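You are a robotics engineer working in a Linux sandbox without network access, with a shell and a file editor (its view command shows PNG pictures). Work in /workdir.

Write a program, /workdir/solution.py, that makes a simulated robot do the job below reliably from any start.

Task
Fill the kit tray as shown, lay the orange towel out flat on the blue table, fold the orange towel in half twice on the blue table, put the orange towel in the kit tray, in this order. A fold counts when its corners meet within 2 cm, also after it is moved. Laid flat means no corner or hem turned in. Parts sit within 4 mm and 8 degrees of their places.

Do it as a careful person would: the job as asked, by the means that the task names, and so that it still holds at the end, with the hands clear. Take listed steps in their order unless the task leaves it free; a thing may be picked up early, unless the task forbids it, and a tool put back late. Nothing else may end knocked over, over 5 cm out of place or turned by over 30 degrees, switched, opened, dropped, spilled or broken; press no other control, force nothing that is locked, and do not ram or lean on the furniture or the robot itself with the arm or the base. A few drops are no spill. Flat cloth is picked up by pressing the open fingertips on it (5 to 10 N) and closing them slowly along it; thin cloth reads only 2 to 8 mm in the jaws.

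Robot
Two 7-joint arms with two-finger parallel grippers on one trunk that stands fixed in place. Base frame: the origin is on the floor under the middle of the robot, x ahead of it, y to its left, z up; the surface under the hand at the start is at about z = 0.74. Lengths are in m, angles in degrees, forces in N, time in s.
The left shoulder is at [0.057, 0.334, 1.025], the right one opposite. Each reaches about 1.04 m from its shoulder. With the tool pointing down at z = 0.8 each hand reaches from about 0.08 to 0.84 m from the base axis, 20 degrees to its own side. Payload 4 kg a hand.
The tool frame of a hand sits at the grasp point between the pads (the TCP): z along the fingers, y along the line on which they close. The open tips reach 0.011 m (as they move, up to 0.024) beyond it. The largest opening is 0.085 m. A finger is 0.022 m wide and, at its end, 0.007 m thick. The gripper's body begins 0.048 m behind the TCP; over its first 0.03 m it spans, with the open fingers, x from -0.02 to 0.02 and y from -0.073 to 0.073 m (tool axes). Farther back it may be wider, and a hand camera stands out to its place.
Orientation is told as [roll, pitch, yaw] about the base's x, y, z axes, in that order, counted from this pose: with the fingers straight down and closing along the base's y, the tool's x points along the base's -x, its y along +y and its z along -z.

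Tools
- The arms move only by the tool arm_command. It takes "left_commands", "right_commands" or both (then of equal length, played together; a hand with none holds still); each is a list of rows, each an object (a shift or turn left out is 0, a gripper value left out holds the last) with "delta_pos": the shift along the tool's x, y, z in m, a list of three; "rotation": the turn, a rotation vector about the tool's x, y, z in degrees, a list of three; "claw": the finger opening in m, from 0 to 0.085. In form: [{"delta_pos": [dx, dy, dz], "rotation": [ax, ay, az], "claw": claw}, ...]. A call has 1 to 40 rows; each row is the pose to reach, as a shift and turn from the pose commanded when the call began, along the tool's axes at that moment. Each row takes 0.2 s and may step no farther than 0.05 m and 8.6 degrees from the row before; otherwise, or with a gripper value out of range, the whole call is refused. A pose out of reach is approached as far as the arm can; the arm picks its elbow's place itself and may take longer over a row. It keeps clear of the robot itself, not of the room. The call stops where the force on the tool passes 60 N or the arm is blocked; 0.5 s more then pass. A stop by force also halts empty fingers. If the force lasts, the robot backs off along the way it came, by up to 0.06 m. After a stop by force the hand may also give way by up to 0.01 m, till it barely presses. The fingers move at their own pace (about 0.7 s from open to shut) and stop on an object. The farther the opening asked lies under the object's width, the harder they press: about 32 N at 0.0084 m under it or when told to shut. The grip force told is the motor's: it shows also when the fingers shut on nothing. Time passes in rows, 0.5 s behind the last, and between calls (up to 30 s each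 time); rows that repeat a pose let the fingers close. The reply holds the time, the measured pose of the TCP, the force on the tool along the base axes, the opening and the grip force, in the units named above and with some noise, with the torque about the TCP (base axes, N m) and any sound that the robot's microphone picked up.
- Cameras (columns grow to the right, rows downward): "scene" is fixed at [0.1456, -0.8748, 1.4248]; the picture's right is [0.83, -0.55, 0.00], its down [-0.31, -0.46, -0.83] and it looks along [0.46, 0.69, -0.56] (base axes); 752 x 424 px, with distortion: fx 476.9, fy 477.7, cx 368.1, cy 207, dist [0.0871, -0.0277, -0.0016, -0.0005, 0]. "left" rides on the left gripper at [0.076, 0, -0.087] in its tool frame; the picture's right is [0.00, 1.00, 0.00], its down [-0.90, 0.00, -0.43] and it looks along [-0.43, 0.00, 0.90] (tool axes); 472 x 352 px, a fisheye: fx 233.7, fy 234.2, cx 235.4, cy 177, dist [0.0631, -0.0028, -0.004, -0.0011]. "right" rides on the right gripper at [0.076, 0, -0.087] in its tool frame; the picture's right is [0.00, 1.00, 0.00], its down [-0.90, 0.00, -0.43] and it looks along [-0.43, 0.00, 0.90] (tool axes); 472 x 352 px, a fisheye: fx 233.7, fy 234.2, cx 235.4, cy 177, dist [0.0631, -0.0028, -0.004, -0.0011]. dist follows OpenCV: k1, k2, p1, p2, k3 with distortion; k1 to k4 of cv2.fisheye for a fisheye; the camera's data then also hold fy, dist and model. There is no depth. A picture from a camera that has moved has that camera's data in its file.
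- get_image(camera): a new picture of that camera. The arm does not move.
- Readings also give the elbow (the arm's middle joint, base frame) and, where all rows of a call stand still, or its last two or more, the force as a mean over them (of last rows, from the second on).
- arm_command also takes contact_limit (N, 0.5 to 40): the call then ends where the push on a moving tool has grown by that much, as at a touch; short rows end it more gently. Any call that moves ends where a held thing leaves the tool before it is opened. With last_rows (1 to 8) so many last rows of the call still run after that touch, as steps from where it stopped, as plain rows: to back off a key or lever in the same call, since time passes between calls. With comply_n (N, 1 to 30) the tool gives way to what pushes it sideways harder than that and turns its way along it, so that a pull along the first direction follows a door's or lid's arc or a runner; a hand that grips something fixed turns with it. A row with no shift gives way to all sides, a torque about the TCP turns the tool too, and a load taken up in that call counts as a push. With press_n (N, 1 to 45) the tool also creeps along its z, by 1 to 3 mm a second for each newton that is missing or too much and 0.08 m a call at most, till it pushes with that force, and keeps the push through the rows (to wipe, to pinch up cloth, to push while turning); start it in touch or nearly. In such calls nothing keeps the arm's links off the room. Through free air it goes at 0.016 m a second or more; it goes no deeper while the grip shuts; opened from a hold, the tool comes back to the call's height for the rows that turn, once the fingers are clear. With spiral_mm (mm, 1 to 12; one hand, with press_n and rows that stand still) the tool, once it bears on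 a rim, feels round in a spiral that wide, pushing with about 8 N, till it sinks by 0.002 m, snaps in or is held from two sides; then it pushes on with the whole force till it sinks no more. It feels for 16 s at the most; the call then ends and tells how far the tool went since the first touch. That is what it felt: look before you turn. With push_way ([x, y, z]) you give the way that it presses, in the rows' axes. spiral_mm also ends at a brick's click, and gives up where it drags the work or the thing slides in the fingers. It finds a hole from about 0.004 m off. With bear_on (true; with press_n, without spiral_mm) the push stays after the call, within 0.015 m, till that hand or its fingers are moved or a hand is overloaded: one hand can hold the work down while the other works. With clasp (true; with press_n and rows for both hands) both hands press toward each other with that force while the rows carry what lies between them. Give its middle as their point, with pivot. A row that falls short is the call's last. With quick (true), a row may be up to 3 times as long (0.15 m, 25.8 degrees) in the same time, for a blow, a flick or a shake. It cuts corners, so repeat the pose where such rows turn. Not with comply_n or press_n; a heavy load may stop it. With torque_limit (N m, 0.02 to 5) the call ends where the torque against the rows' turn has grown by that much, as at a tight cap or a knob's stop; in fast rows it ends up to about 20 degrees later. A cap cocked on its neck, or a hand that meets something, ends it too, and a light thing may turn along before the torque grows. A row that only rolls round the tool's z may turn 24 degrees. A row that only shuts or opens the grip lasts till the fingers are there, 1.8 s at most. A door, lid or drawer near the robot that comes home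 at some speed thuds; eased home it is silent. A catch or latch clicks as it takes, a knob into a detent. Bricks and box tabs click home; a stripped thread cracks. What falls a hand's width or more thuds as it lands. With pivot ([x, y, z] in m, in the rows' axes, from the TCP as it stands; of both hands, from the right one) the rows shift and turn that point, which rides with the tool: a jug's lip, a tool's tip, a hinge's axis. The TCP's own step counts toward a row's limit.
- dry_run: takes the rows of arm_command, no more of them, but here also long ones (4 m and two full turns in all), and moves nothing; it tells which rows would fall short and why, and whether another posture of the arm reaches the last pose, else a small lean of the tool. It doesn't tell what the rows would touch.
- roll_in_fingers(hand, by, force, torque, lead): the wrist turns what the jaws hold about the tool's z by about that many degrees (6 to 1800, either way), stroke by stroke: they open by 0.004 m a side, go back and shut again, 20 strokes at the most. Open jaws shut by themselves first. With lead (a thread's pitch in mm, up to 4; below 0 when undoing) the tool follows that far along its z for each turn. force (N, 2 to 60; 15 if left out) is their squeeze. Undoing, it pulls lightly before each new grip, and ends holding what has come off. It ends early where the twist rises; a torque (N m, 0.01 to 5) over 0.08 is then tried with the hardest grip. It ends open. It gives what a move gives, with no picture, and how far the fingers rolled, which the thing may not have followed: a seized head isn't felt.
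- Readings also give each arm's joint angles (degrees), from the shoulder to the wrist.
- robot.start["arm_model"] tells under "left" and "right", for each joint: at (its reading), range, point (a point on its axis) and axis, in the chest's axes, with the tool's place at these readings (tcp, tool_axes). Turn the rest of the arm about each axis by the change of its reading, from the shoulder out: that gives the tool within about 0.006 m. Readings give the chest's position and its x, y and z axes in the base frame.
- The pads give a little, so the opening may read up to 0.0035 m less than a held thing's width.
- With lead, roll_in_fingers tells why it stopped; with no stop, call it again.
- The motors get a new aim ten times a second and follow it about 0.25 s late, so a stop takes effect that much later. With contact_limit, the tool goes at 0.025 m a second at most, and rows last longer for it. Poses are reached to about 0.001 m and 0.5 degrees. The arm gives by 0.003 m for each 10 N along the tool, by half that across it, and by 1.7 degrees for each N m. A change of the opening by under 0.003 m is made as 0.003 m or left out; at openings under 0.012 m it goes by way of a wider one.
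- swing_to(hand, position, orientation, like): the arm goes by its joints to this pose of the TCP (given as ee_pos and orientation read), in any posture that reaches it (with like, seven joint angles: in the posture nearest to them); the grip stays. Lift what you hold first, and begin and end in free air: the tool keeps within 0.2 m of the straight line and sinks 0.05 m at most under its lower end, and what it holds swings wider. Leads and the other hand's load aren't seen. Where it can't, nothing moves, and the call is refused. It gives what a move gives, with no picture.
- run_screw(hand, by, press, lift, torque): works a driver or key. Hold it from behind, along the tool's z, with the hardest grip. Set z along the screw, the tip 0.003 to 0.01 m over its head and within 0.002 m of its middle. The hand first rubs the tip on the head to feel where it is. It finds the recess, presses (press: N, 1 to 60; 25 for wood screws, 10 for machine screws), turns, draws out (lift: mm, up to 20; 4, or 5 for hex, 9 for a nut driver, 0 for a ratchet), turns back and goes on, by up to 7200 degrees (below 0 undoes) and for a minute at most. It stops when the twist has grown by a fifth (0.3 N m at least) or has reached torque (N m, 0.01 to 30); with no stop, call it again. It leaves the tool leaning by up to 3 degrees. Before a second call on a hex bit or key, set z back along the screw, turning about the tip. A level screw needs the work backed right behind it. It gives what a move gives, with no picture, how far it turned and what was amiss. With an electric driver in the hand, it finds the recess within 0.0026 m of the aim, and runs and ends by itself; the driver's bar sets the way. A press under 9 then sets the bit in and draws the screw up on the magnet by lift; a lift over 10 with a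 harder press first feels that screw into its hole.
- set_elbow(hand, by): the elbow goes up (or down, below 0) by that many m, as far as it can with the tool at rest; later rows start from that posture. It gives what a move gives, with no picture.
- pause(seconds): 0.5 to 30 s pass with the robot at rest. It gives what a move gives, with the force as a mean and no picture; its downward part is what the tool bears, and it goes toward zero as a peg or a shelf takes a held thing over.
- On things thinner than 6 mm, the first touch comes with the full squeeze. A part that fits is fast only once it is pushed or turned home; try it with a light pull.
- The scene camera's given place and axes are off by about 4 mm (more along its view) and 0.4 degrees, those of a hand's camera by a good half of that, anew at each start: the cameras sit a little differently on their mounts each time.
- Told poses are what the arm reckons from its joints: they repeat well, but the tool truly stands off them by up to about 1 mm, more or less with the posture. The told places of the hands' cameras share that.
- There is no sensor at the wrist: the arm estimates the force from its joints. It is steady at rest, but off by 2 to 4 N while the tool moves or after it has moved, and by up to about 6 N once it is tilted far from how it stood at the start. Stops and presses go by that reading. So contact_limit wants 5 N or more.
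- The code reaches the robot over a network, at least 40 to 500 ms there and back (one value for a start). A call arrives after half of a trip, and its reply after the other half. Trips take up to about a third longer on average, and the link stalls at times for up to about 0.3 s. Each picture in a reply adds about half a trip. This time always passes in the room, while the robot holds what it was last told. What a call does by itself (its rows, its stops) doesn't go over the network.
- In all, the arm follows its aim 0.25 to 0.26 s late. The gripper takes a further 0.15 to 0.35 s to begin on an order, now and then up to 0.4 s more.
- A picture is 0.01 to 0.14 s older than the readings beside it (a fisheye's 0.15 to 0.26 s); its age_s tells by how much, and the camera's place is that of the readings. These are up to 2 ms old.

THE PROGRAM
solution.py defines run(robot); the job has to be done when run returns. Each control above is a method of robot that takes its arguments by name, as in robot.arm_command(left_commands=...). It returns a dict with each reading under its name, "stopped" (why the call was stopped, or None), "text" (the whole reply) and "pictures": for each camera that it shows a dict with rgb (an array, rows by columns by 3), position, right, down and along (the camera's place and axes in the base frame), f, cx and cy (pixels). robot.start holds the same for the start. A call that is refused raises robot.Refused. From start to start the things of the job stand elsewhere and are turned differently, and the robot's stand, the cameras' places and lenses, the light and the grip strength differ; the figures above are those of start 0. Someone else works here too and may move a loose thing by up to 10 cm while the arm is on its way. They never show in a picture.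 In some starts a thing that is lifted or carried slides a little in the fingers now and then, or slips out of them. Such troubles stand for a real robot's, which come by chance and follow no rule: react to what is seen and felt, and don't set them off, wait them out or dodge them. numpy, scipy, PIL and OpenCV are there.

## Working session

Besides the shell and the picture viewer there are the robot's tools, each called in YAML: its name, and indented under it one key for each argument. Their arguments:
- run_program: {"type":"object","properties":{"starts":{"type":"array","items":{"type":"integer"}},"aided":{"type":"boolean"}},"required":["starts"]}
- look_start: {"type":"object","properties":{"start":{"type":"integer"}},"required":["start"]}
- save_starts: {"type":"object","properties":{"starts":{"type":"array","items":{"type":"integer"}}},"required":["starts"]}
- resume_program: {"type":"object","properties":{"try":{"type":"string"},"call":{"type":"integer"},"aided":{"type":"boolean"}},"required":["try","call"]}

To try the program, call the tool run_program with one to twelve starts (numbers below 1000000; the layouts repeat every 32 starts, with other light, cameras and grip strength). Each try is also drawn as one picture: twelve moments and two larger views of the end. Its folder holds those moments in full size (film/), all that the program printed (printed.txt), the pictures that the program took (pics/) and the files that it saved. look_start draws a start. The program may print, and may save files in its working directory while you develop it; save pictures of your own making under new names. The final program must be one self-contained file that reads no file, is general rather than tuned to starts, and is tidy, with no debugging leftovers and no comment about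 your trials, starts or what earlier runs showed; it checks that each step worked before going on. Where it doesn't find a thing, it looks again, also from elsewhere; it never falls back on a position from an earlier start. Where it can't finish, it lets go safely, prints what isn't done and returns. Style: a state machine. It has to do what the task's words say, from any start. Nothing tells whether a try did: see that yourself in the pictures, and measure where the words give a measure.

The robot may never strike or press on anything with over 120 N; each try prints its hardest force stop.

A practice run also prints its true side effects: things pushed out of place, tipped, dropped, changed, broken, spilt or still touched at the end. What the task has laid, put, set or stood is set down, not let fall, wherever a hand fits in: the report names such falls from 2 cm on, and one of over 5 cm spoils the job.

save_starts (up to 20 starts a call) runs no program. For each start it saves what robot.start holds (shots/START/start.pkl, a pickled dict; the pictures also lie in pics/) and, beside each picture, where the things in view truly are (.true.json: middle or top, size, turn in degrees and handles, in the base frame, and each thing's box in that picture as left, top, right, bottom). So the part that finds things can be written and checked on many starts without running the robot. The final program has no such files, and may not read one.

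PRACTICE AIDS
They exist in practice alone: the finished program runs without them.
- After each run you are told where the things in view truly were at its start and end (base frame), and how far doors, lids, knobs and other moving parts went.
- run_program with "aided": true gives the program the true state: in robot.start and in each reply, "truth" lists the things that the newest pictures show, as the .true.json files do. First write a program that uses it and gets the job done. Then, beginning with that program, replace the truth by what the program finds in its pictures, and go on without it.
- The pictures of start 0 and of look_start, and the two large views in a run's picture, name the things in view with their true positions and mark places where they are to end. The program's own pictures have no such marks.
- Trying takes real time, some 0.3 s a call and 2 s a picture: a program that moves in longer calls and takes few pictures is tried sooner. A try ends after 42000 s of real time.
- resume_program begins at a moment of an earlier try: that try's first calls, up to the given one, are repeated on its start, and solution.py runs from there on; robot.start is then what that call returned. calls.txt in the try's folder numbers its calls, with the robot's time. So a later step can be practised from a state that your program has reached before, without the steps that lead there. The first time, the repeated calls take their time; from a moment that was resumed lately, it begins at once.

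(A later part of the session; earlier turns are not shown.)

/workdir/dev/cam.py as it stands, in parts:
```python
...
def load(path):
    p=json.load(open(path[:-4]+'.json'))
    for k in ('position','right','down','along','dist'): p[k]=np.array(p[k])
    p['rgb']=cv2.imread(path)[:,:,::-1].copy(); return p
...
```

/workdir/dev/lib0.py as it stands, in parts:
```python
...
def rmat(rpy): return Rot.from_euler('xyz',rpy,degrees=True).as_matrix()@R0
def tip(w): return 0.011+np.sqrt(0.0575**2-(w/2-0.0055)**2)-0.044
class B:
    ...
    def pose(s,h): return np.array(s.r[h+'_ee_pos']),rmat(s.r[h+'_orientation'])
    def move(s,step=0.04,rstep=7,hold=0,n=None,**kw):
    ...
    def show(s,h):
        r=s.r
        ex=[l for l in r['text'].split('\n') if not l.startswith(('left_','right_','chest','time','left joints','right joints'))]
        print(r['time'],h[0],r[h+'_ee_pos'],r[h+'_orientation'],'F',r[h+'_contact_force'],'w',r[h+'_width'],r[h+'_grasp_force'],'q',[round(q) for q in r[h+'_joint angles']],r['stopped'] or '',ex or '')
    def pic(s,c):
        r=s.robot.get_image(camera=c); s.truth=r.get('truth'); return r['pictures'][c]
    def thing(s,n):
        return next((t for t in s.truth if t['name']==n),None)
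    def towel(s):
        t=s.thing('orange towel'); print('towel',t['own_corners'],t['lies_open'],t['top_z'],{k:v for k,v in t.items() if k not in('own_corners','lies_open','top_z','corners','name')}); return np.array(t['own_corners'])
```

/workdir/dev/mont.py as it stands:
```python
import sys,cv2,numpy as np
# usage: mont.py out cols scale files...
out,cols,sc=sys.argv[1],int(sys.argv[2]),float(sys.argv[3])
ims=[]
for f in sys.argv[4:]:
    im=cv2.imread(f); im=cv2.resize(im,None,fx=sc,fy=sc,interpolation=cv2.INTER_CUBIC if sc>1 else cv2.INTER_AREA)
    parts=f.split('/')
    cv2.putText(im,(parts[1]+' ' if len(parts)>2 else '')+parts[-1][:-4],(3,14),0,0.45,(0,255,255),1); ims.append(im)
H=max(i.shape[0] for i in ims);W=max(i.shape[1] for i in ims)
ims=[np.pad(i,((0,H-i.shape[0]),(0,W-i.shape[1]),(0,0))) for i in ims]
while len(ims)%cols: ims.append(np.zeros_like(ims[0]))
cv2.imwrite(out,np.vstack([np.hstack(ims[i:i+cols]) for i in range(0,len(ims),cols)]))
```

resume_program:
  try: "007_start22"
  call: 17
  aided: true

```text
start 22: the program ran to its end; ended at 52 s after 12 calls; force stops 0; side effects: none; picture: runs/008_start22/film.png
truly, at the start (base frame, m): gloss bottle middle [0.564, 0.503, 0.798], turned 42.0 degrees; rain repellent bottle middle [0.43, 0.039, 0.783], turned -162.0 degrees; scent vial middle [0.722, 0.331, 0.773], turned 173.0 degrees; wax pot middle [0.441, 0.295, 0.764], turned 84.0 degrees; applicator block middle [0.435, 0.131, 0.766], turned 73.0 degrees; orange towel middle [0.661, 0.164, 0.759], its own corners [[0.724, 0.226, 0.743], [0.72, 0.072, 0.743], [0.623, 0.04, 0.743], [0.618, 0.335, 0.743]], 36% lying open; blue table top [0.744, -0.06, 0.74], turned -90.0 degrees; kit tray top [0.545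, -0.395, 0.744], turned -90.0 degrees
truly, at the end (base frame, m): gloss bottle middle [0.564, 0.503, 0.798], turned 42.0 degrees; rain repellent bottle middle [0.43, 0.039, 0.783], turned -162.0 degrees; scent vial middle [0.722, 0.331, 0.773], turned 173.0 degrees; wax pot middle [0.441, 0.295, 0.764], turned 84.0 degrees; applicator block middle [0.435, 0.131, 0.766], turned 73.0 degrees; orange towel middle [0.669, 0.027, 0.744], its own corners [[0.809, 0.196, 0.743], [0.788, -0.149, 0.743], [0.493, -0.137, 0.743], [0.506, 0.2, 0.743]], 93% lying open; blue table top [0.744, -0.06, 0.74], turned -90.0 degrees; kit tray top [0.545, -0.395, 0.744], turned -90.0 degrees
 -0.9] w 0.0036 25.0 q [20, 60, 3, 12, 6, 80, -17]  
towel [[0.844, 0.196, 0.763], [0.864, -0.146, 0.796], [0.814, -0.108, 1.052], [0.837, 0.195, 1.041]] 0.16 1.083 {'centre': [0.868, 0.036, 0.935]}
39.2 l [0.6812, 0.1998, 0.9234] [1.0, 15.6, -179.6] F [1.6, -26.7, -0.1] w 0.0067 25.0 q [161, -53, 116, 77, 58, 67, -48]  
39.2 r [0.6803, -0.1062, 0.9233] [-1.2, 15.6, 179.8] F [-0.8, 31.0, -0.3] w 0.0048 25.2 q [22, 43, 1, 68, 5, 54, -24]  
towel [[0.826, 0.2, 0.743], [0.816, -0.139, 0.743], [0.657, -0.107, 0.911], [0.674, 0.2, 0.896]] 0.54 0.933 {'centre': [0.757, 0.038, 0.811]}
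42.6 l [0.5331, 0.1821, 0.7778] [4.9, 2.1, -179.7] F [0.6, -8.7, -0.8] w 0.0048 24.7 q [158, -59, 121, 101, 59, 53, -62] stopped in row 9 (left hand): the arm was blocked; the commanded pose is now the measured one ['stops so far: 1', 'stopped in row 9 (left hand): the arm was blocked; the commanded pose is now the measured one']
42.6 r [0.5247, -0.1136, 0.7795] [-1.4, 0.5, 179.2] F [-1.5, 11.7, -1.7] w 0.0031 24.6 q [22, 45, -3, 93, 2, 41, -26] stopped in row 9 (left hand): the arm was blocked; the commanded pose is now the measured one ['stops so far: 1', 'stopped in row 9 (left hand): the arm was blocked; the commanded pose is now the measured one']
towel [[0.809, 0.196, 0.743], [0.788, -0.149, 0.743], [0.501, -0.114, 0.771], [0.52, 0.181, 0.753]] 0.88 0.785 {'centre': [0.67, 0.028, 0.747]}
46.8 l [0.5352, 0.1775, 0.7796] [4.9, 2.3, -179.9] F [1.4, 1.9, -0.8] w 0.0403 0.1 q [159, -59, 121, 100, 59, 53, -62]  ['stops so far: 1']
46.8 r [0.5269, -0.1101, 0.7814] [-1.6, 0.6, 179.1] F [-0.9, 1.1, -1.5] w 0.04 0.1 q [22, 45, -3, 92, 2, 41, -27]  ['stops so far: 1']
towel [[0.809, 0.196, 0.743], [0.788, -0.149, 0.743], [0.496, -0.129, 0.767], [0.506, 0.2, 0.743]] 0.92 0.771 {'centre': [0.669, 0.027, 0.744]}
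48.4 l [0.5173, 0.2162, 0.8476] [-1.2, -0.1, -179.5] F [0.7, 0.8, 1.4] w 0.0403 0.0 q [156, -52, 116, 99, 52, 65, -57]  ['stops so far: 1']
48.4 r [0.5165, -0.1242, 0.8467] [1.3, 0.0, 179.7] F [0.4, 0.1, -0.6] w 0.04 0.0 q [24, 38, -2, 91, 3, 51, -27]  ['stops so far: 1']
51.1 l [0.52, 0.3502, 0.9496] [0.0, -0.3, -179.7] F [0.1, 0.5, 0.1] w 0.0403 0.0 q [134, -45, 105, 93, 44, 77, -36]  ['stops so far: 1']
51.1 r [0.5605, 0.0391, 0.9799] [0.2, 24.6, -179.8] F [0.3, -0.9, -0.3] w 0.0851 0.2 q [49, 33, 8, 78, 16, 52, -52]  ['stops so far: 1']
towel [[0.809, 0.196, 0.743], [0.788, -0.149, 0.743], [0.493, -0.137, 0.743], [0.506, 0.2, 0.743]] 0.93 0.757 {'centre': [0.669, 0.027, 0.744]}
```

```bash
cd /workdir; R=$(ls -d runs/* | tail -1); python3 dev/mont.py view/a.png 3 0.8 $(ls $R/pics/*.png | tail -5); tail -3 $R/calls.txt
```

```text
27 51.1 s arm_command
28 51.3 s get_image
29 51.7 s get_image
```

View /workdir/view/a.png

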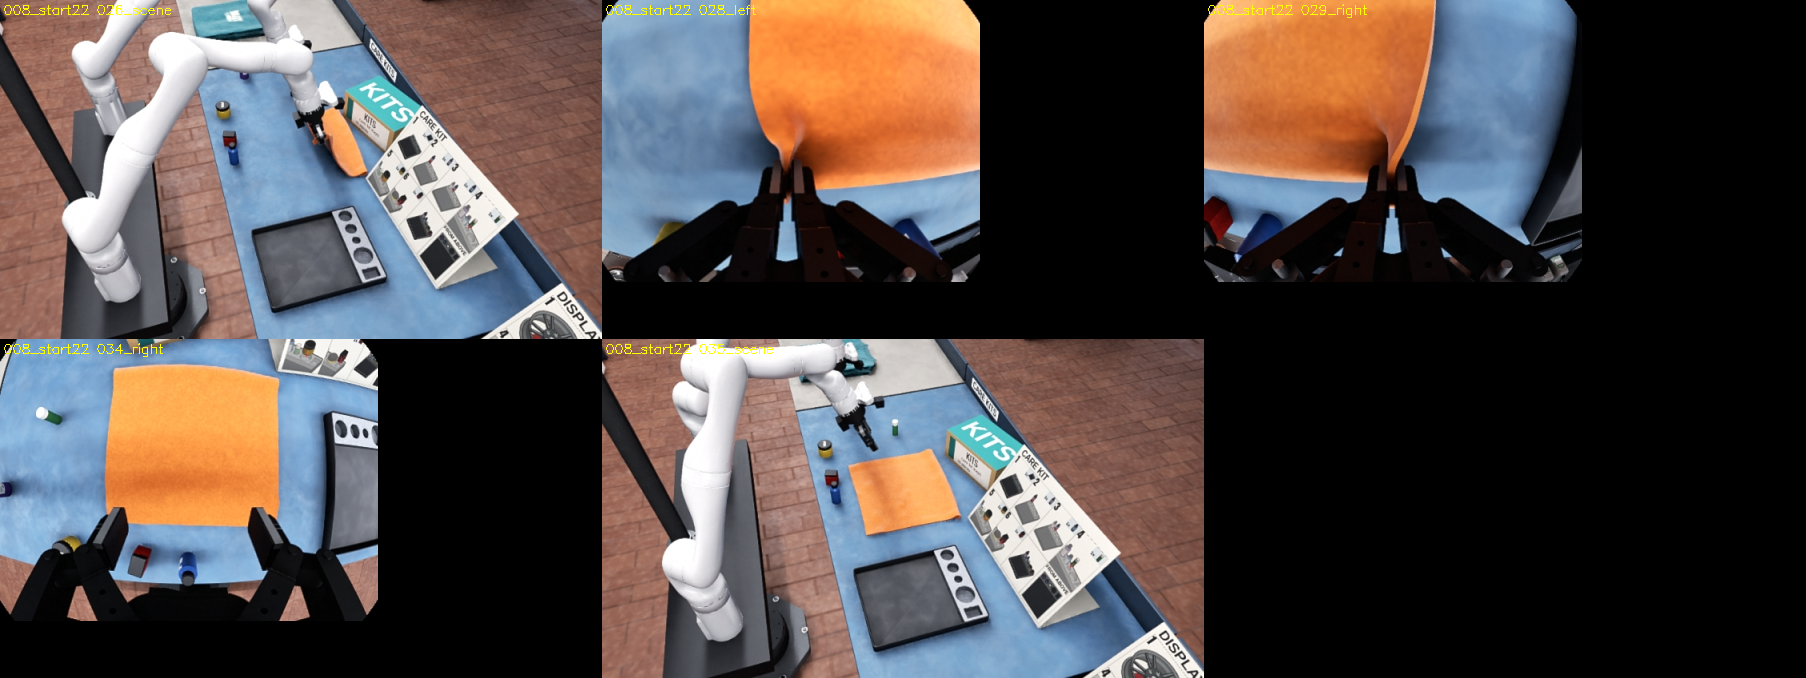

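```bash
cd /workdir
cat >> dev/lib0.py <<'EOF'
    def path(s,hold=0,**kw):
        # kw left/right: list of (pos,rpy[,claw]) rows, equal length
        tg={h:kw.pop(h) for h in ('left','right') if h in kw}
        for h,L in tg.items():
            p0,Ra=s.pose(h); rows=[]
            for t in L+[L[-1]]*hold:
                Rb=rmat(t[1]) if np.ndim(t[1])==1 else t[1]
                row={'delta_pos':list(Ra.T@(np.array(t[0])-p0)),'rotation':list(Rot.from_matrix(Ra.T@Rb).as_rotvec(degrees=True))}
                if len(t)>2: row['claw']=t[2]
                rows.append(row)
            kw[h+'_commands']=rows
        s.r=s.robot.arm_command(**kw); s.truth=s.r.get('truth')
        for h in tg: s.show(h)
def u(a): return np.array([np.cos(np.radians(a)),np.sin(np.radians(a)),0])
def at(p,head,tilt,w=0.0,roll=0):
    # pose whose fingertip middle is at p; head = camera side azimuth; tilt>0 fingers point to head
    R=rmat([0,tilt,head+180])
    if roll: R=Rot.from_rotvec(u(head)*np.radians(roll)).as_matrix()@R
    return (np.array(p,float)-R[:,2]*tip(w),R)
EOF
cat > dev/e4.py <<'EOF'
def run(robot):
    b=B(robot)
    c=b.towel(); T=b.thing('blue table')['top']; edge=T[0]-0.364; y0=max(T[1]-0.209+0.175+0.03,-0.02)
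    for h,s in (('left',1),('right',-1)):
        b.r=robot.swing_to(hand=h,position=[0.55,0.25*s,1.0],orientation=[0,20,180],like=[0,15,0,95,0,50,0]); b.show(h)
    ch=c[3]-c[2]; a=np.degrees(np.arctan2(ch[1],ch[0]))-90
    aL,aR=a-28,a+33
    pL=c[3]+0.015*u(aL-90)+0.012*u(aL); pR=c[2]+0.018*u(aR+90)+0.012*u(aR)
    W=0.045; tl=15
    pL[2]=pR[2]=0.83
    b.move(left=at(pL,aL,tl,W)+(W,),right=at(pR,aR,tl,W)+(W,))
    pL[2]=pR[2]=0.752
    b.move(left=at(pL,aL,tl,W),right=at(pR,aR,tl,W),step=0.02)
    b.move(left=(None,None),right=(None,None),press_n=7,n=2)
    b.pic('left');b.pic('right')
    b.move(left=(None,None,0.0),right=(None,None,0.0),press_n=7,n=3,hold=1)
    b.pic('left');b.pic('right');b.towel()
    pL[2]=pR[2]=0.85
    b.move(left=at(pL,aL,tl),right=at(pR,aR,tl),step=0.03)
    d=0.135
    b.move(left=at([0.6,y0+d,1.12],0,35),right=at([0.6,y0-d,1.12],0,35),step=0.035)
    b.towel()
    b.move(left=at([edge-0.04,y0+d,1.12],0,20),right=at([edge-0.04,y0-d,1.12],0,20),step=0.035)
    b.move(left=at([edge-0.04,y0+0.17,1.12],0,20),right=at([edge-0.04,y0-0.17,1.12],0,20),contact_limit=5,step=0.003)
    d=(b.pose('left')[0][1]-b.pose('right')[0][1])/2-0.004
    b.towel()
    b.move(left=at([edge-0.04,y0+d,0.85],0,10),right=at([edge-0.04,y0-d,0.85],0,10),step=0.035)
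    b.towel();b.pic('scene')
    b.move(left=at([edge+0.08,y0+d,0.79],0,15),right=at([edge+0.08,y0-d,0.79],0,15),step=0.025)
    b.move(left=at([edge+0.36,y0+d,0.765],0,45),right=at([edge+0.36,y0-d,0.765],0,45),step=0.025)
    b.towel();b.pic('left');b.pic('right')
    b.move(left=(None,None,0.04),right=(None,None,0.04))
    b.towel()
    b.move(left=at([edge+0.37,y0+d+0.02,0.85],0,45),right=at([edge+0.37,y0-d-0.02,0.85],0,45),step=0.025)
    b.move(left=([0.52,0.35,0.98],[0,20,180]),right=([edge+0.1,y0,0.98],[0,25,180],0.085))
    b.towel();b.pic('right');b.pic('scene')
EOF
cat dev/lib0.py dev/e4.py > solution.py
```

```text
(no output)
```

run_program:
  starts: [4,5,13]
  aided: true

```text
start 4: the program ran to its end; ended at 53 s after 25 calls; force stops 0; side effects: none; picture: runs/009_start4/film.png
truly, at the start (base frame, m): gloss bottle middle [0.597, 0.397, 0.798], turned 3.0 degrees; rain repellent bottle middle [0.498, 0.238, 0.783], turned 148.0 degrees; scent vial middle [0.601, 0.303, 0.773], turned 68.0 degrees; wax pot middle [0.727, 0.473, 0.764], turned 43.0 degrees; applicator block middle [0.527, 0.39, 0.766], turned 10.0 degrees; orange towel middle [0.73, 0.123, 0.76], its own corners [[0.767, 0.205, 0.743], [0.826, 0.071, 0.745], [0.745, -0.007, 0.743], [0.608, 0.215, 0.743]], 34% lying open; blue table top [0.794, -0.06, 0.74], turned -90.0 degrees; kit tray top [0.595, -0.395, 0.744], turned -90.0 degrees; kit tray middle [0.63, -0.395, 0.756], turned -90.0 degrees
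truly, at the end (base frame, m): gloss bottle middle [0.597, 0.397, 0.798], turned 3.0 degrees; rain repellent bottle middle [0.498, 0.238, 0.783], turned 148.0 degrees; scent vial middle [0.601, 0.303, 0.773], turned 68.0 degrees; wax pot middle [0.727, 0.473, 0.764], turned 43.0 degrees; applicator block middle [0.527, 0.39, 0.766], turned 10.0 degrees; orange towel middle [0.701, 0.005, 0.745], its own corners [[0.554, 0.185, 0.743], [0.535, -0.162, 0.743], [0.776, -0.159, 0.749], [0.795, 0.139, 0.759]], 82% lying open; blue table top [0.794, -0.06, 0.74], turned -90.0 degrees; kit tray top [0.595, -0.395, 0.744], turned -90.0 degrees
1, 97, 11, 71, -40] stopped in row 4 (left hand): the force on the tool changed by as much as was asked; the commanded pose now lies on the row's line, as far along as the tool got ["stopped in row 4 (left hand): the force on the tool changed by as much as was asked; the commanded pose now lies on the row's line, as far along as the tool got"]
towel [[0.417, 0.156, 0.84], [0.442, -0.166, 0.838], [0.373, -0.145, 1.115], [0.397, 0.116, 1.089]] 0.17 1.142 {'centre': [0.412, -0.002, 0.996]}
39.5 l [0.3873, 0.1043, 0.8749] [0.2, 10.2, -179.6] F [1.4, -11.6, -0.3] w 0.0048 27.7 q [39, 21, 0, 119, 12, 33, -49]  
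39.5 r [0.388, -0.1441, 0.8747] [0.2, 10.4, -180.0] F [2.3, 13.5, 3.6] w 0.0048 27.7 q [34, 18, 0, 123, 12, 31, -44]  
towel [[0.464, 0.163, 0.572], [0.458, -0.165, 0.566], [0.376, -0.146, 0.847], [0.394, 0.112, 0.815]] 0.17 0.867 {'centre': [0.412, 0.0, 0.721]}
41.5 l [0.5028, 0.1031, 0.8122] [-0.2, 15.0, 179.7] F [-0.6, -8.9, 0.5] w 0.0044 27.6 q [34, 36, 3, 109, 16, 24, -45]  
41.5 r [0.5026, -0.1429, 0.8124] [-0.1, 14.5, -179.8] F [0.9, 10.4, 1.9] w 0.0048 27.5 q [28, 34, 2, 112, 14, 21, -39]  
44.4 l [0.7719, 0.1005, 0.7827] [-0.1, 44.7, 179.6] F [0.3, -8.3, -0.5] w 0.0044 27.7 q [40, 60, 28, 86, 17, -2, -51]  
44.4 r [0.7727, -0.1425, 0.784] [0.1, 45.4, -179.9] F [1.4, 7.7, 2.6] w 0.0044 27.7 q [37, 58, 27, 90, 14, -7, -45]  
towel [[0.553, 0.185, 0.743], [0.534, -0.162, 0.743], [0.779, -0.144, 0.754], [0.793, 0.127, 0.752]] 0.78 0.788 {'centre': [0.699, 0.003, 0.748]}
47.2 l [0.7719, 0.0983, 0.7829] [0.3, 44.7, 179.8] F [-1.2, -1.6, -0.4] w 0.0404 0.0 q [40, 60, 28, 86, 17, -2, -51]  
47.2 r [0.7724, -0.14, 0.7843] [-0.5, 45.5, 179.9] F [2.0, -0.4, 2.3] w 0.0404 0.1 q [36, 58, 27, 90, 14, -8, -45]  
towel [[0.554, 0.185, 0.743], [0.535, -0.162, 0.743], [0.776, -0.159, 0.749], [0.795, 0.138, 0.759]] 0.82 0.779 {'centre': [0.701, 0.005, 0.745]}
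48.6 l [0.7834, 0.1293, 0.8639] [-1.5, 44.8, 179.6] F [-1.2, -2.4, -1.9] w 0.0404 0.1 q [35, 50, 23, 85, 20, 6, -46]  
48.6 r [0.7836, -0.1699, 0.8644] [1.8, 44.6, -179.4] F [2.8, 1.3, 2.0] w 0.0404 0.0 q [30, 49, 21, 88, 18, 3, -40]  
52.0 l [0.5202, 0.3499, 0.9792] [0.0, 20.3, 179.9] F [0.4, -0.5, 1.3] w 0.0404 0.1 q [-15, 13, -14, 110, 4, 38, 0]  
52.0 r [0.5309, -0.0208, 0.9796] [0.1, 25.1, -180.0] F [1.5, 1.6, 3.8] w 0.0853 0.1 q [54, 26, 16, 93, 13, 44, -47]  
towel [[0.554, 0.185, 0.743], [0.535, -0.162, 0.743], [0.776, -0.159, 0.749], [0.795, 0.139, 0.759]] 0.82 0.779 {'centre': [0.701, 0.005, 0.745]}

start 5: the program ran to its end; ended at 55 s after 25 calls; force stops 0; side effects: none; picture: runs/009_start5/film.png
truly, at the start (base frame, m): gloss bottle middle [0.48, 0.34, 0.798], turned 25.0 degrees; rain repellent bottle middle [0.743, 0.313, 0.783], turned 75.0 degrees; scent vial middle [0.49, 0.25, 0.773], turned -20.0 degrees; wax pot middle [0.689, 0.423, 0.764], turned -15.0 degrees; applicator block middle [0.74, 0.513, 0.766], turned 105.0 degrees; orange towel middle [0.692, 0.166, 0.76], its own corners [[0.737, 0.238, 0.743], [0.777, 0.097, 0.747], [0.676, 0.033, 0.743], [0.599, 0.279, 0.743]], 35% lying open; blue table top [0.794, -0.01, 0.74], turned -90.0 degrees; kit tray top [0.595, -0.345, 0.744], turned -90.0 degrees
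truly, at the end (base frame, m): gloss bottle middle [0.48, 0.34, 0.798], turned 25.0 degrees; rain repellent bottle middle [0.743, 0.313, 0.783], turned 75.0 degrees; scent vial middle [0.49, 0.25, 0.773], turned -20.0 degrees; wax pot middle [0.689, 0.423, 0.764], turned -15.0 degrees; applicator block middle [0.74, 0.513, 0.766], turned 105.0 degrees; orange towel middle [0.594, -0.144, 0.75], its own corners [[0.381, -0.077, 0.727], [0.538, -0.217, 0.78], [0.818, -0.143, 0.775], [0.502, -0.171, 0.763]], 41% lying open; blue table top [0.794, -0.01, 0.74], turned -90.0 degrees; kit tray top [0.595, -0.345, 0.744], turned -90.0 degrees; kit tray middle [0.63, -0.345, 0.756], turned -90.0 degrees
5 r [0.3827, -0.1482, 1.1423] [0.1, 20.2, -179.9] F [1.2, -0.5, -0.7] w 0.0029 19.6 q [38, -4, -1, 96, 13, 73, -42]  
40.3 l [0.3818, 0.1558, 1.142] [0.2, 20.2, -179.8] F [-1.7, -0.2, 2.3] w 0.0 16.3 q [39, -5, 0, 97, 13, 72, -41]  
40.3 r [0.3819, -0.1842, 1.1425] [-0.1, 19.8, -179.9] F [0.0, -1.3, -1.8] w 0.0029 19.6 q [36, -7, 2, 99, 12, 72, -36]  
towel [[0.515, -0.041, 0.747], [0.393, -0.28, 0.841], [0.38, -0.184, 1.114], [0.349, -0.17, 0.799]] 0.17 1.132 {'centre': [0.43, -0.168, 0.887]}
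42.6 l [0.3844, 0.153, 0.8739] [-0.2, 10.0, 179.7] F [-0.9, -1.1, 0.9] w 0.0 16.5 q [34, 18, 2, 124, 10, 30, -41]  
42.6 r [0.3855, -0.1802, 0.8742] [0.1, 10.2, -179.9] F [0.9, -0.3, -0.2] w 0.0029 19.7 q [32, 16, 3, 126, 8, 29, -35]  
towel [[0.338, -0.165, 0.382], [0.411, -0.29, 0.57], [0.379, -0.18, 0.846], [0.396, -0.202, 0.521]] 0.11 0.859 {'centre': [0.404, -0.192, 0.608]}
44.6 l [0.5039, 0.1516, 0.8131] [0.2, 14.5, 179.9] F [-1.0, -1.1, 1.9] w 0.0 16.0 q [28, 34, 3, 113, 12, 21, -36]  
44.6 r [0.5037, -0.1806, 0.8129] [-0.2, 15.1, 179.8] F [0.3, -0.2, -0.4] w 0.0029 19.9 q [26, 33, 5, 116, 9, 18, -31]  
47.6 l [0.7728, 0.1521, 0.7834] [-0.4, 45.0, 179.7] F [-0.9, -0.3, 3.2] w 0.0 16.1 q [35, 58, 26, 90, 11, -7, -40]  
47.6 r [0.7734, -0.1797, 0.7823] [-0.2, 44.8, 179.8] F [1.5, -1.2, -1.3] w 0.0029 19.7 q [30, 57, 22, 92, 8, -9, -33]  
towel [[0.382, -0.077, 0.726], [0.538, -0.217, 0.78], [0.784, -0.18, 0.755], [0.502, -0.171, 0.763]] 0.41 0.789 {'centre': [0.594, -0.145, 0.751]}
49.5 l [0.7726, 0.1521, 0.7837] [-0.4, 45.0, 179.7] F [-0.8, -0.4, 2.9] w 0.04 0.1 q [35, 58, 26, 91, 11, -7, -40]  
49.5 r [0.773, -0.1798, 0.7821] [-0.2, 44.8, 179.8] F [2.0, -1.2, -1.5] w 0.0395 0.1 q [30, 57, 22, 92, 8, -9, -33]  
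towel [[0.381, -0.077, 0.727], [0.538, -0.217, 0.78], [0.817, -0.142, 0.774], [0.502, -0.171, 0.763]] 0.41 0.789 {'centre': [0.594, -0.144, 0.75]}
51.0 l [0.7827, 0.1728, 0.8671] [0.2, 45.1, -179.8] F [-1.0, -1.2, 2.7] w 0.04 0.1 q [29, 48, 19, 89, 15, 1, -36]  
51.0 r [0.7827, -0.2002, 0.8677] [0.1, 45.3, -180.0] F [1.2, -1.4, -2.1] w 0.0395 0.0 q [25, 47, 18, 91, 12, 0, -30]  
54.2 l [0.5204, 0.3495, 0.9788] [-0.1, 20.0, 179.9] F [-0.6, 1.2, 0.9] w 0.04 0.1 q [-13, 13, -12, 110, 3, 38, 0]  
54.2 r [0.5308, -0.0148, 0.9803] [0.1, 24.8, -179.8] F [1.2, -0.5, -0.2] w 0.0853 0.1 q [58, 27, 22, 92, 8, 44, -44]  
towel [[0.381, -0.077, 0.727], [0.538, -0.217, 0.78], [0.818, -0.143, 0.775], [0.502, -0.171, 0.763]] 0.41 0.789 {'centre': [0.594, -0.144, 0.75]}

start 13: the program ran to its end; ended at 60 s after 25 calls; force stops 0; side effects: none; picture: runs/009_start13/film.png
truly, at the start (base frame, m): gloss bottle middle [0.512, 0.421, 0.798], turned -148.0 degrees; rain repellent bottle middle [0.579, 0.377, 0.783], turned -33.0 degrees; scent vial middle [0.576, 0.486, 0.773], turned -163.0 degrees; wax pot middle [0.519, 0.204, 0.764], turned 9.0 degrees; applicator block middle [0.66, 0.535, 0.766], turned 7.0 degrees; orange towel middle [0.747, 0.222, 0.761], its own corners [[0.808, 0.299, 0.745], [0.834, 0.156, 0.743], [0.751, 0.086, 0.758], [0.658, 0.363, 0.743]], 35% lying open; blue table top [0.844, -0.01, 0.74], turned -90.0 degrees; kit tray top [0.645, -0.345, 0.744], turned -90.0 degrees; kit tray middle [0.68, -0.345, 0.756], turned -90.0 degrees
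truly, at the end (base frame, m): gloss bottle middle [0.512, 0.421, 0.798], turned -148.0 degrees; rain repellent bottle middle [0.579, 0.377, 0.783], turned -33.0 degrees; scent vial middle [0.576, 0.486, 0.773], turned -163.0 degrees; wax pot middle [0.519, 0.204, 0.764], turned 9.0 degrees; applicator block middle [0.66, 0.535, 0.766], turned 7.0 degrees; orange towel middle [0.741, -0.009, 0.743], its own corners [[0.575, 0.165, 0.743], [0.577, -0.183, 0.743], [0.919, -0.17, 0.746], [0.915, 0.158, 0.747]], 98% lying open; blue table top [0.844, -0.01, 0.74], turned -90.0 degrees; kit tray top [0.645, -0.345, 0.744], turned -90.0 degrees; kit tray middle [0.68, -0.345, 0.756], turned -90.0 degrees
9, -1, 27, 93, 12, 71, -34] stopped in row 8 (left hand): the force on the tool changed by as much as was asked; the commanded pose now lies on the row's line, as far along as the tool got ["stopped in row 8 (left hand): the force on the tool changed by as much as was asked; the commanded pose now lies on the row's line, as far along as the tool got"]
towel [[0.45, 0.169, 0.826], [0.458, -0.174, 0.821], [0.427, -0.165, 1.133], [0.426, 0.138, 1.117]] 0.17 1.139 {'centre': [0.461, -0.004, 0.981]}
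49.0 l [0.437, 0.1342, 0.8737] [-0.1, 10.1, -180.0] F [0.1, 1.4, 0.2] w 0.0043 30.6 q [33, 23, 2, 114, 8, 34, -37]  
49.0 r [0.4351, -0.1619, 0.8736] [0.2, 9.5, 179.6] F [-0.2, 1.7, -0.3] w 0.0039 3.2 q [46, 23, 24, 117, -9, 33, -17]  
towel [[0.449, 0.169, 0.55], [0.482, -0.172, 0.546], [0.429, -0.162, 0.865], [0.426, 0.135, 0.848]] 0.14 0.868 {'centre': [0.454, -0.004, 0.706]}
51.2 l [0.5536, 0.1328, 0.8126] [-0.1, 14.7, 179.9] F [0.4, -0.3, 1.2] w 0.0043 31.0 q [28, 38, 4, 103, 9, 26, -33]  
51.2 r [0.5538, -0.1609, 0.8133] [-0.1, 14.8, 180.0] F [-2.6, -0.7, -0.9] w 0.0039 3.1 q [34, 38, 18, 105, -13, 25, -10]  
54.2 l [0.8226, 0.1318, 0.7837] [0.1, 45.3, 179.8] F [-1.3, 0.9, 1.0] w 0.0043 30.7 q [31, 62, 22, 78, 10, 1, -38]  
54.2 r [0.823, -0.1609, 0.7841] [0.2, 45.2, 179.8] F [-0.5, 1.9, -3.1] w 0.0039 3.5 q [28, 60, 20, 80, -14, -1, -10]  
towel [[0.575, 0.165, 0.743], [0.577, -0.183, 0.743], [0.823, -0.162, 0.773], [0.828, 0.133, 0.757]] 0.82 0.787 {'centre': [0.733, -0.009, 0.746]}
55.9 l [0.8225, 0.1318, 0.7844] [0.1, 45.3, 179.8] F [-0.1, 1.3, 0.3] w 0.0406 0.0 q [31, 61, 22, 78, 10, 0, -38]  
55.9 r [0.8228, -0.1607, 0.7843] [0.2, 45.2, 179.8] F [-0.6, 1.7, -2.8] w 0.0398 0.0 q [28, 60, 20, 80, -14, -1, -10]  
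towel [[0.575, 0.165, 0.743], [0.577, -0.183, 0.743], [0.92, -0.169, 0.746], [0.819, 0.145, 0.749]] 0.93 0.774 {'centre': [0.738, -0.009, 0.744]}
57.3 l [0.8325, 0.153, 0.8669] [0.0, 45.1, -179.8] F [0.6, 0.4, 0.9] w 0.0406 0.0 q [26, 53, 16, 76, 13, 9, -33]  
57.3 r [0.833, -0.181, 0.8669] [-0.2, 44.9, -179.9] F [1.7, -1.9, -3.0] w 0.0398 0.1 q [25, 52, 18, 78, -12, 8, -8]  
60.2 l [0.5201, 0.3489, 0.981] [0.1, 20.0, -179.9] F [1.3, 0.3, 1.4] w 0.0406 0.0 q [-10, 12, -8, 109, 1, 38, 1]  
60.2 r [0.5794, -0.0136, 0.9788] [0.0, 25.3, -179.9] F [-1.0, 0.4, -1.3] w 0.085 0.1 q [62, 33, 38, 85, -9, 46, -28]  
towel [[0.575, 0.165, 0.743], [0.577, -0.183, 0.743], [0.919, -0.17, 0.746], [0.915, 0.158, 0.747]] 0.98 0.75 {'centre': [0.741, -0.009, 0.743]}
```

```bash
cd /workdir; python3 dev/mont.py view/a.png 7 0.55 $(for R in $(ls -d runs/* | tail -3); do ls $R/pics/*t.png | tail -7; done); grep -h towel $(for R in $(ls -d runs/* | tail -3); do echo $R/printed.txt; done) | cut -c1-130
```

```text
towel [[0.808, 0.299, 0.745], [0.834, 0.156, 0.743], [0.751, 0.086, 0.758], [0.658, 0.363, 0.743]] 0.35 0.82 {'centre': [0.747, 0.
towel [[0.809, 0.298, 0.746], [0.837, 0.156, 0.743], [0.74, 0.101, 0.76], [0.656, 0.348, 0.743]] 0.29 0.817 {'centre': [0.753, 0.2
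towel [[0.607, 0.164, 0.831], [0.604, -0.171, 0.827], [0.584, -0.15, 1.129], [0.586, 0.12, 1.111]] 0.18 1.138 {'centre': [0.62, -0
towel [[0.45, 0.169, 0.826], [0.458, -0.174, 0.821], [0.427, -0.165, 1.133], [0.426, 0.138, 1.117]] 0.17 1.139 {'centre': [0.461, 
towel [[0.449, 0.169, 0.55], [0.482, -0.172, 0.546], [0.429, -0.162, 0.865], [0.426, 0.135, 0.848]] 0.14 0.868 {'centre': [0.454, 
towel [[0.575, 0.165, 0.743], [0.577, -0.183, 0.743], [0.823, -0.162, 0.773], [0.828, 0.133, 0.757]] 0.82 0.787 {'centre': [0.733,
towel [[0.575, 0.165, 0.743], [0.577, -0.183, 0.743], [0.92, -0.169, 0.746], [0.819, 0.145, 0.749]] 0.93 0.774 {'centre': [0.738, 
towel [[0.575, 0.165, 0.743], [0.577, -0.183, 0.743], [0.919, -0.17, 0.746], [0.915, 0.158, 0.747]] 0.98 0.75 {'centre': [0.741, -
towel [[0.767, 0.205, 0.743], [0.826, 0.071, 0.745], [0.745, -0.007, 0.743], [0.608, 0.215, 0.743]] 0.34 0.816 {'centre': [0.73, 0
towel [[0.767, 0.205, 0.743], [0.827, 0.071, 0.745], [0.728, 0.003, 0.742], [0.623, 0.212, 0.741]] 0.27 0.815 {'centre': [0.733, 0
towel [[0.641, 0.138, 0.841], [0.648, -0.167, 0.842], [0.583, -0.145, 1.114], [0.61, 0.118, 1.091]] 0.17 1.141 {'centre': [0.621, 
towel [[0.417, 0.156, 0.84], [0.442, -0.166, 0.838], [0.373, -0.145, 1.115], [0.397, 0.116, 1.089]] 0.17 1.142 {'centre': [0.412, 
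towel [[0.464, 0.163, 0.572], [0.458, -0.165, 0.566], [0.376, -0.146, 0.847], [0.394, 0.112, 0.815]] 0.17 0.867 {'centre': [0.412,
towel [[0.553, 0.185, 0.743], [0.534, -0.162, 0.743], [0.779, -0.144, 0.754], [0.793, 0.127, 0.752]] 0.78 0.788 {'centre': [0.699,
towel [[0.554, 0.185, 0.743], [0.535, -0.162, 0.743], [0.776, -0.159, 0.749], [0.795, 0.138, 0.759]] 0.82 0.779 {'centre': [0.701,
towel [[0.554, 0.185, 0.743], [0.535, -0.162, 0.743], [0.776, -0.159, 0.749], [0.795, 0.139, 0.759]] 0.82 0.779 {'centre': [0.701,
towel [[0.737, 0.238, 0.743], [0.777, 0.097, 0.747], [0.676, 0.033, 0.743], [0.599, 0.279, 0.743]] 0.35 0.813 {'centre': [0.692, 0
towel [[0.737, 0.238, 0.743], [0.777, 0.096, 0.747], [0.667, 0.047, 0.742], [0.596, 0.26, 0.741]] 0.33 0.814 {'centre': [0.693, 0.
towel [[0.628, -0.011, 0.747], [0.635, -0.272, 0.857], [0.592, -0.149, 1.111], [0.653, -0.303, 0.839]] 0.16 1.136 {'centre': [0.62
towel [[0.515, -0.041, 0.747], [0.393, -0.28, 0.841], [0.38, -0.184, 1.114], [0.349, -0.17, 0.799]] 0.17 1.132 {'centre': [0.43, -
towel [[0.338, -0.165, 0.382], [0.411, -0.29, 0.57], [0.379, -0.18, 0.846], [0.396, -0.202, 0.521]] 0.11 0.859 {'centre': [0.404, 
towel [[0.382, -0.077, 0.726], [0.538, -0.217, 0.78], [0.784, -0.18, 0.755], [0.502, -0.171, 0.763]] 0.41 0.789 {'centre': [0.594,
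towel [[0.381, -0.077, 0.727], [0.538, -0.217, 0.78], [0.817, -0.142, 0.774], [0.502, -0.171, 0.763]] 0.41 0.789 {'centre': [0.594
towel [[0.381, -0.077, 0.727], [0.538, -0.217, 0.78], [0.818, -0.143, 0.775], [0.502, -0.171, 0.763]] 0.41 0.789 {'centre': [0.594
```

View /workdir/view/a.png

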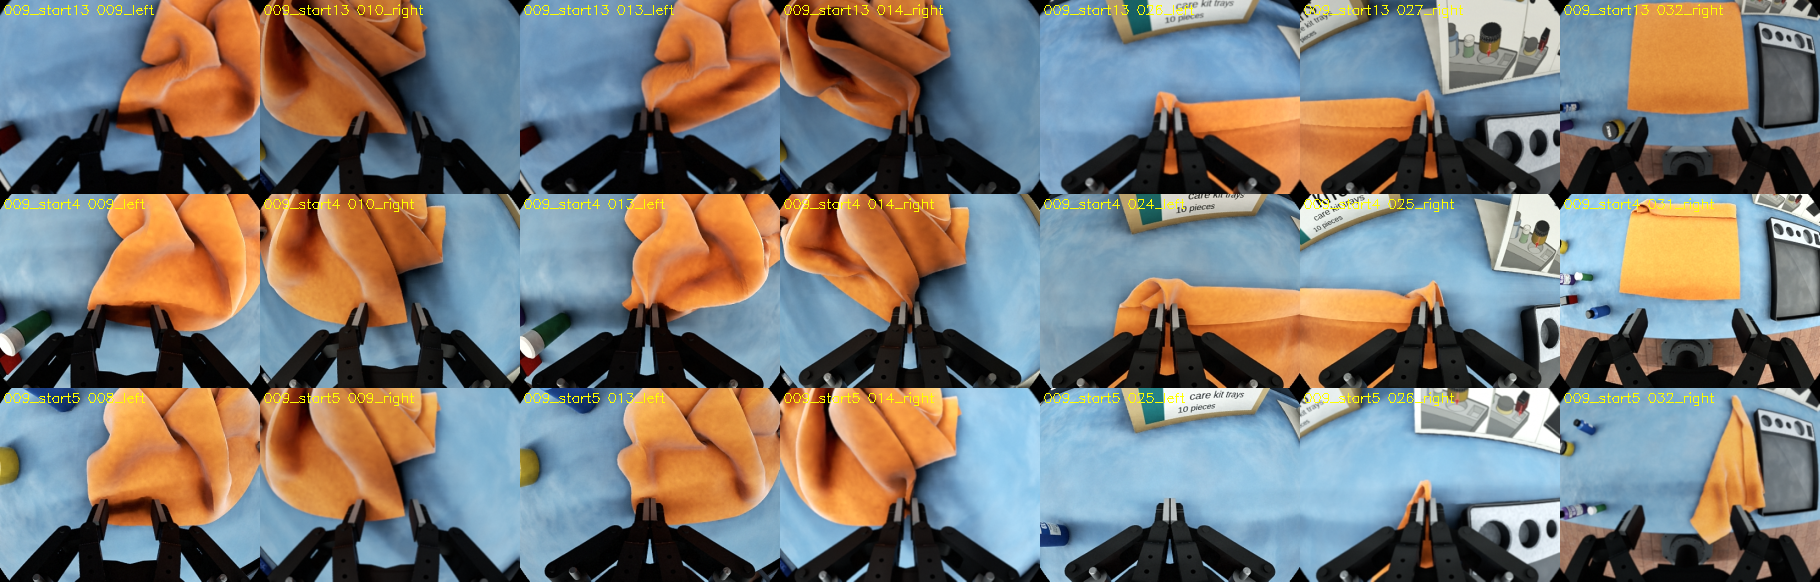

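```bash
cd /workdir && python3 -c "
import json
o=[]
for s in range(32):
    th={}
    for c in ['scene','left','right']:
        for t in json.load(open(f'shots/{s}/pics/000_{c}.true.json'))['things']: th[t['name']]=t
    e=th['blue table']['top'][1]-0.209
    o.append((s,round(min(th[n]['centre'][1] for n in ['gloss bottle','rain repellent bottle','scent vial','wax pot','applicator block'])-e,2)))
print([x for x in o if x[1]>0.41])
"
sed -i "1a _LOG=open('log.txt','w')\nimport builtins\ndef print(*a): builtins.print(*a,file=_LOG,flush=True)" dev/lib0.py
cat > dev/spread.py <<'EOF'
def spread(robot):
    b=B(robot)
    c=b.towel(); T=b.thing('blue table')['top']; edge=T[0]-0.364; y0=T[1]-0.209+0.175+0.025
    for h,s in (('left',1),('right',-1)):
        b.r=robot.swing_to(hand=h,position=[0.55,0.25*s,1.0],orientation=[0,20,180],like=[0,15,0,95,0,50,0]); b.show(h)
    ch=c[3]-c[2]; a=np.degrees(np.arctan2(ch[1],ch[0]))-90
    aL,aR=a-28,a+33
    pL=c[3]+0.018*u(aL-90)+0.022*u(aL); pR=c[2]+0.018*u(aR+90)+0.018*u(aR)
    W=0.05; tl=12
    pL[2]=pR[2]=0.83
    b.move(left=at(pL,aL,tl,W)+(W,),right=at(pR,aR,tl,W)+(W,))
    pL[2]=pR[2]=0.749
    b.move(left=at(pL,aL,tl,W),right=at(pR,aR,tl,W),step=0.02)
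    b.move(left=(None,None,0.0),right=(None,None,0.0),press_n=7,n=3,hold=1)
    b.towel()
    pL[2]=pR[2]=0.85
    b.move(left=at(pL,aL,tl),right=at(pR,aR,tl),step=0.03)
    d=0.125
    two=lambda x,z,t,**k:b.move(left=at([x,y0+d,z],0,t),right=at([x,y0-d,z],0,t),**k)
    two(0.65,1.13,45,step=0.04)
    two(edge+0.40,1.12,55,step=0.03)
    d=0.17
    two(edge+0.40,1.12,55,contact_limit=5,step=0.004)
    d=(b.pose('left')[0][1]-b.pose('right')[0][1])/2-0.006
    b.towel();b.pic('scene')
    two(edge+0.04,0.80,5,step=0.025)
    b.towel()
    two(edge+0.03,0.752,0,step=0.025)
    b.towel()
    b.move(left=(None,None,0.05),right=(None,None,0.05))
    d+=0.01
    two(edge+0.03,0.82,0,step=0.025)
    b.move(left=([0.52,0.35,0.98],[0,20,180]),right=([edge+0.1,y0,0.98],[0,25,180],0.085))
    b.towel();b.pic('right')
    return b
EOF
cat > dev/e5.py <<'EOF'
def run(robot):
    spread(robot)
EOF
cat dev/lib0.py dev/spread.py dev/e5.py > solution.py
```

```text
[(4, 0.51), (5, 0.47), (10, 0.43), (11, 0.43), (13, 0.42), (16, 0.53), (17, 0.47), (18, 0.42), (20, 0.49), (24, 0.52), (25, 0.42), (26, 0.53), (28, 0.48), (29, 0.49), (31, 0.48)]
```

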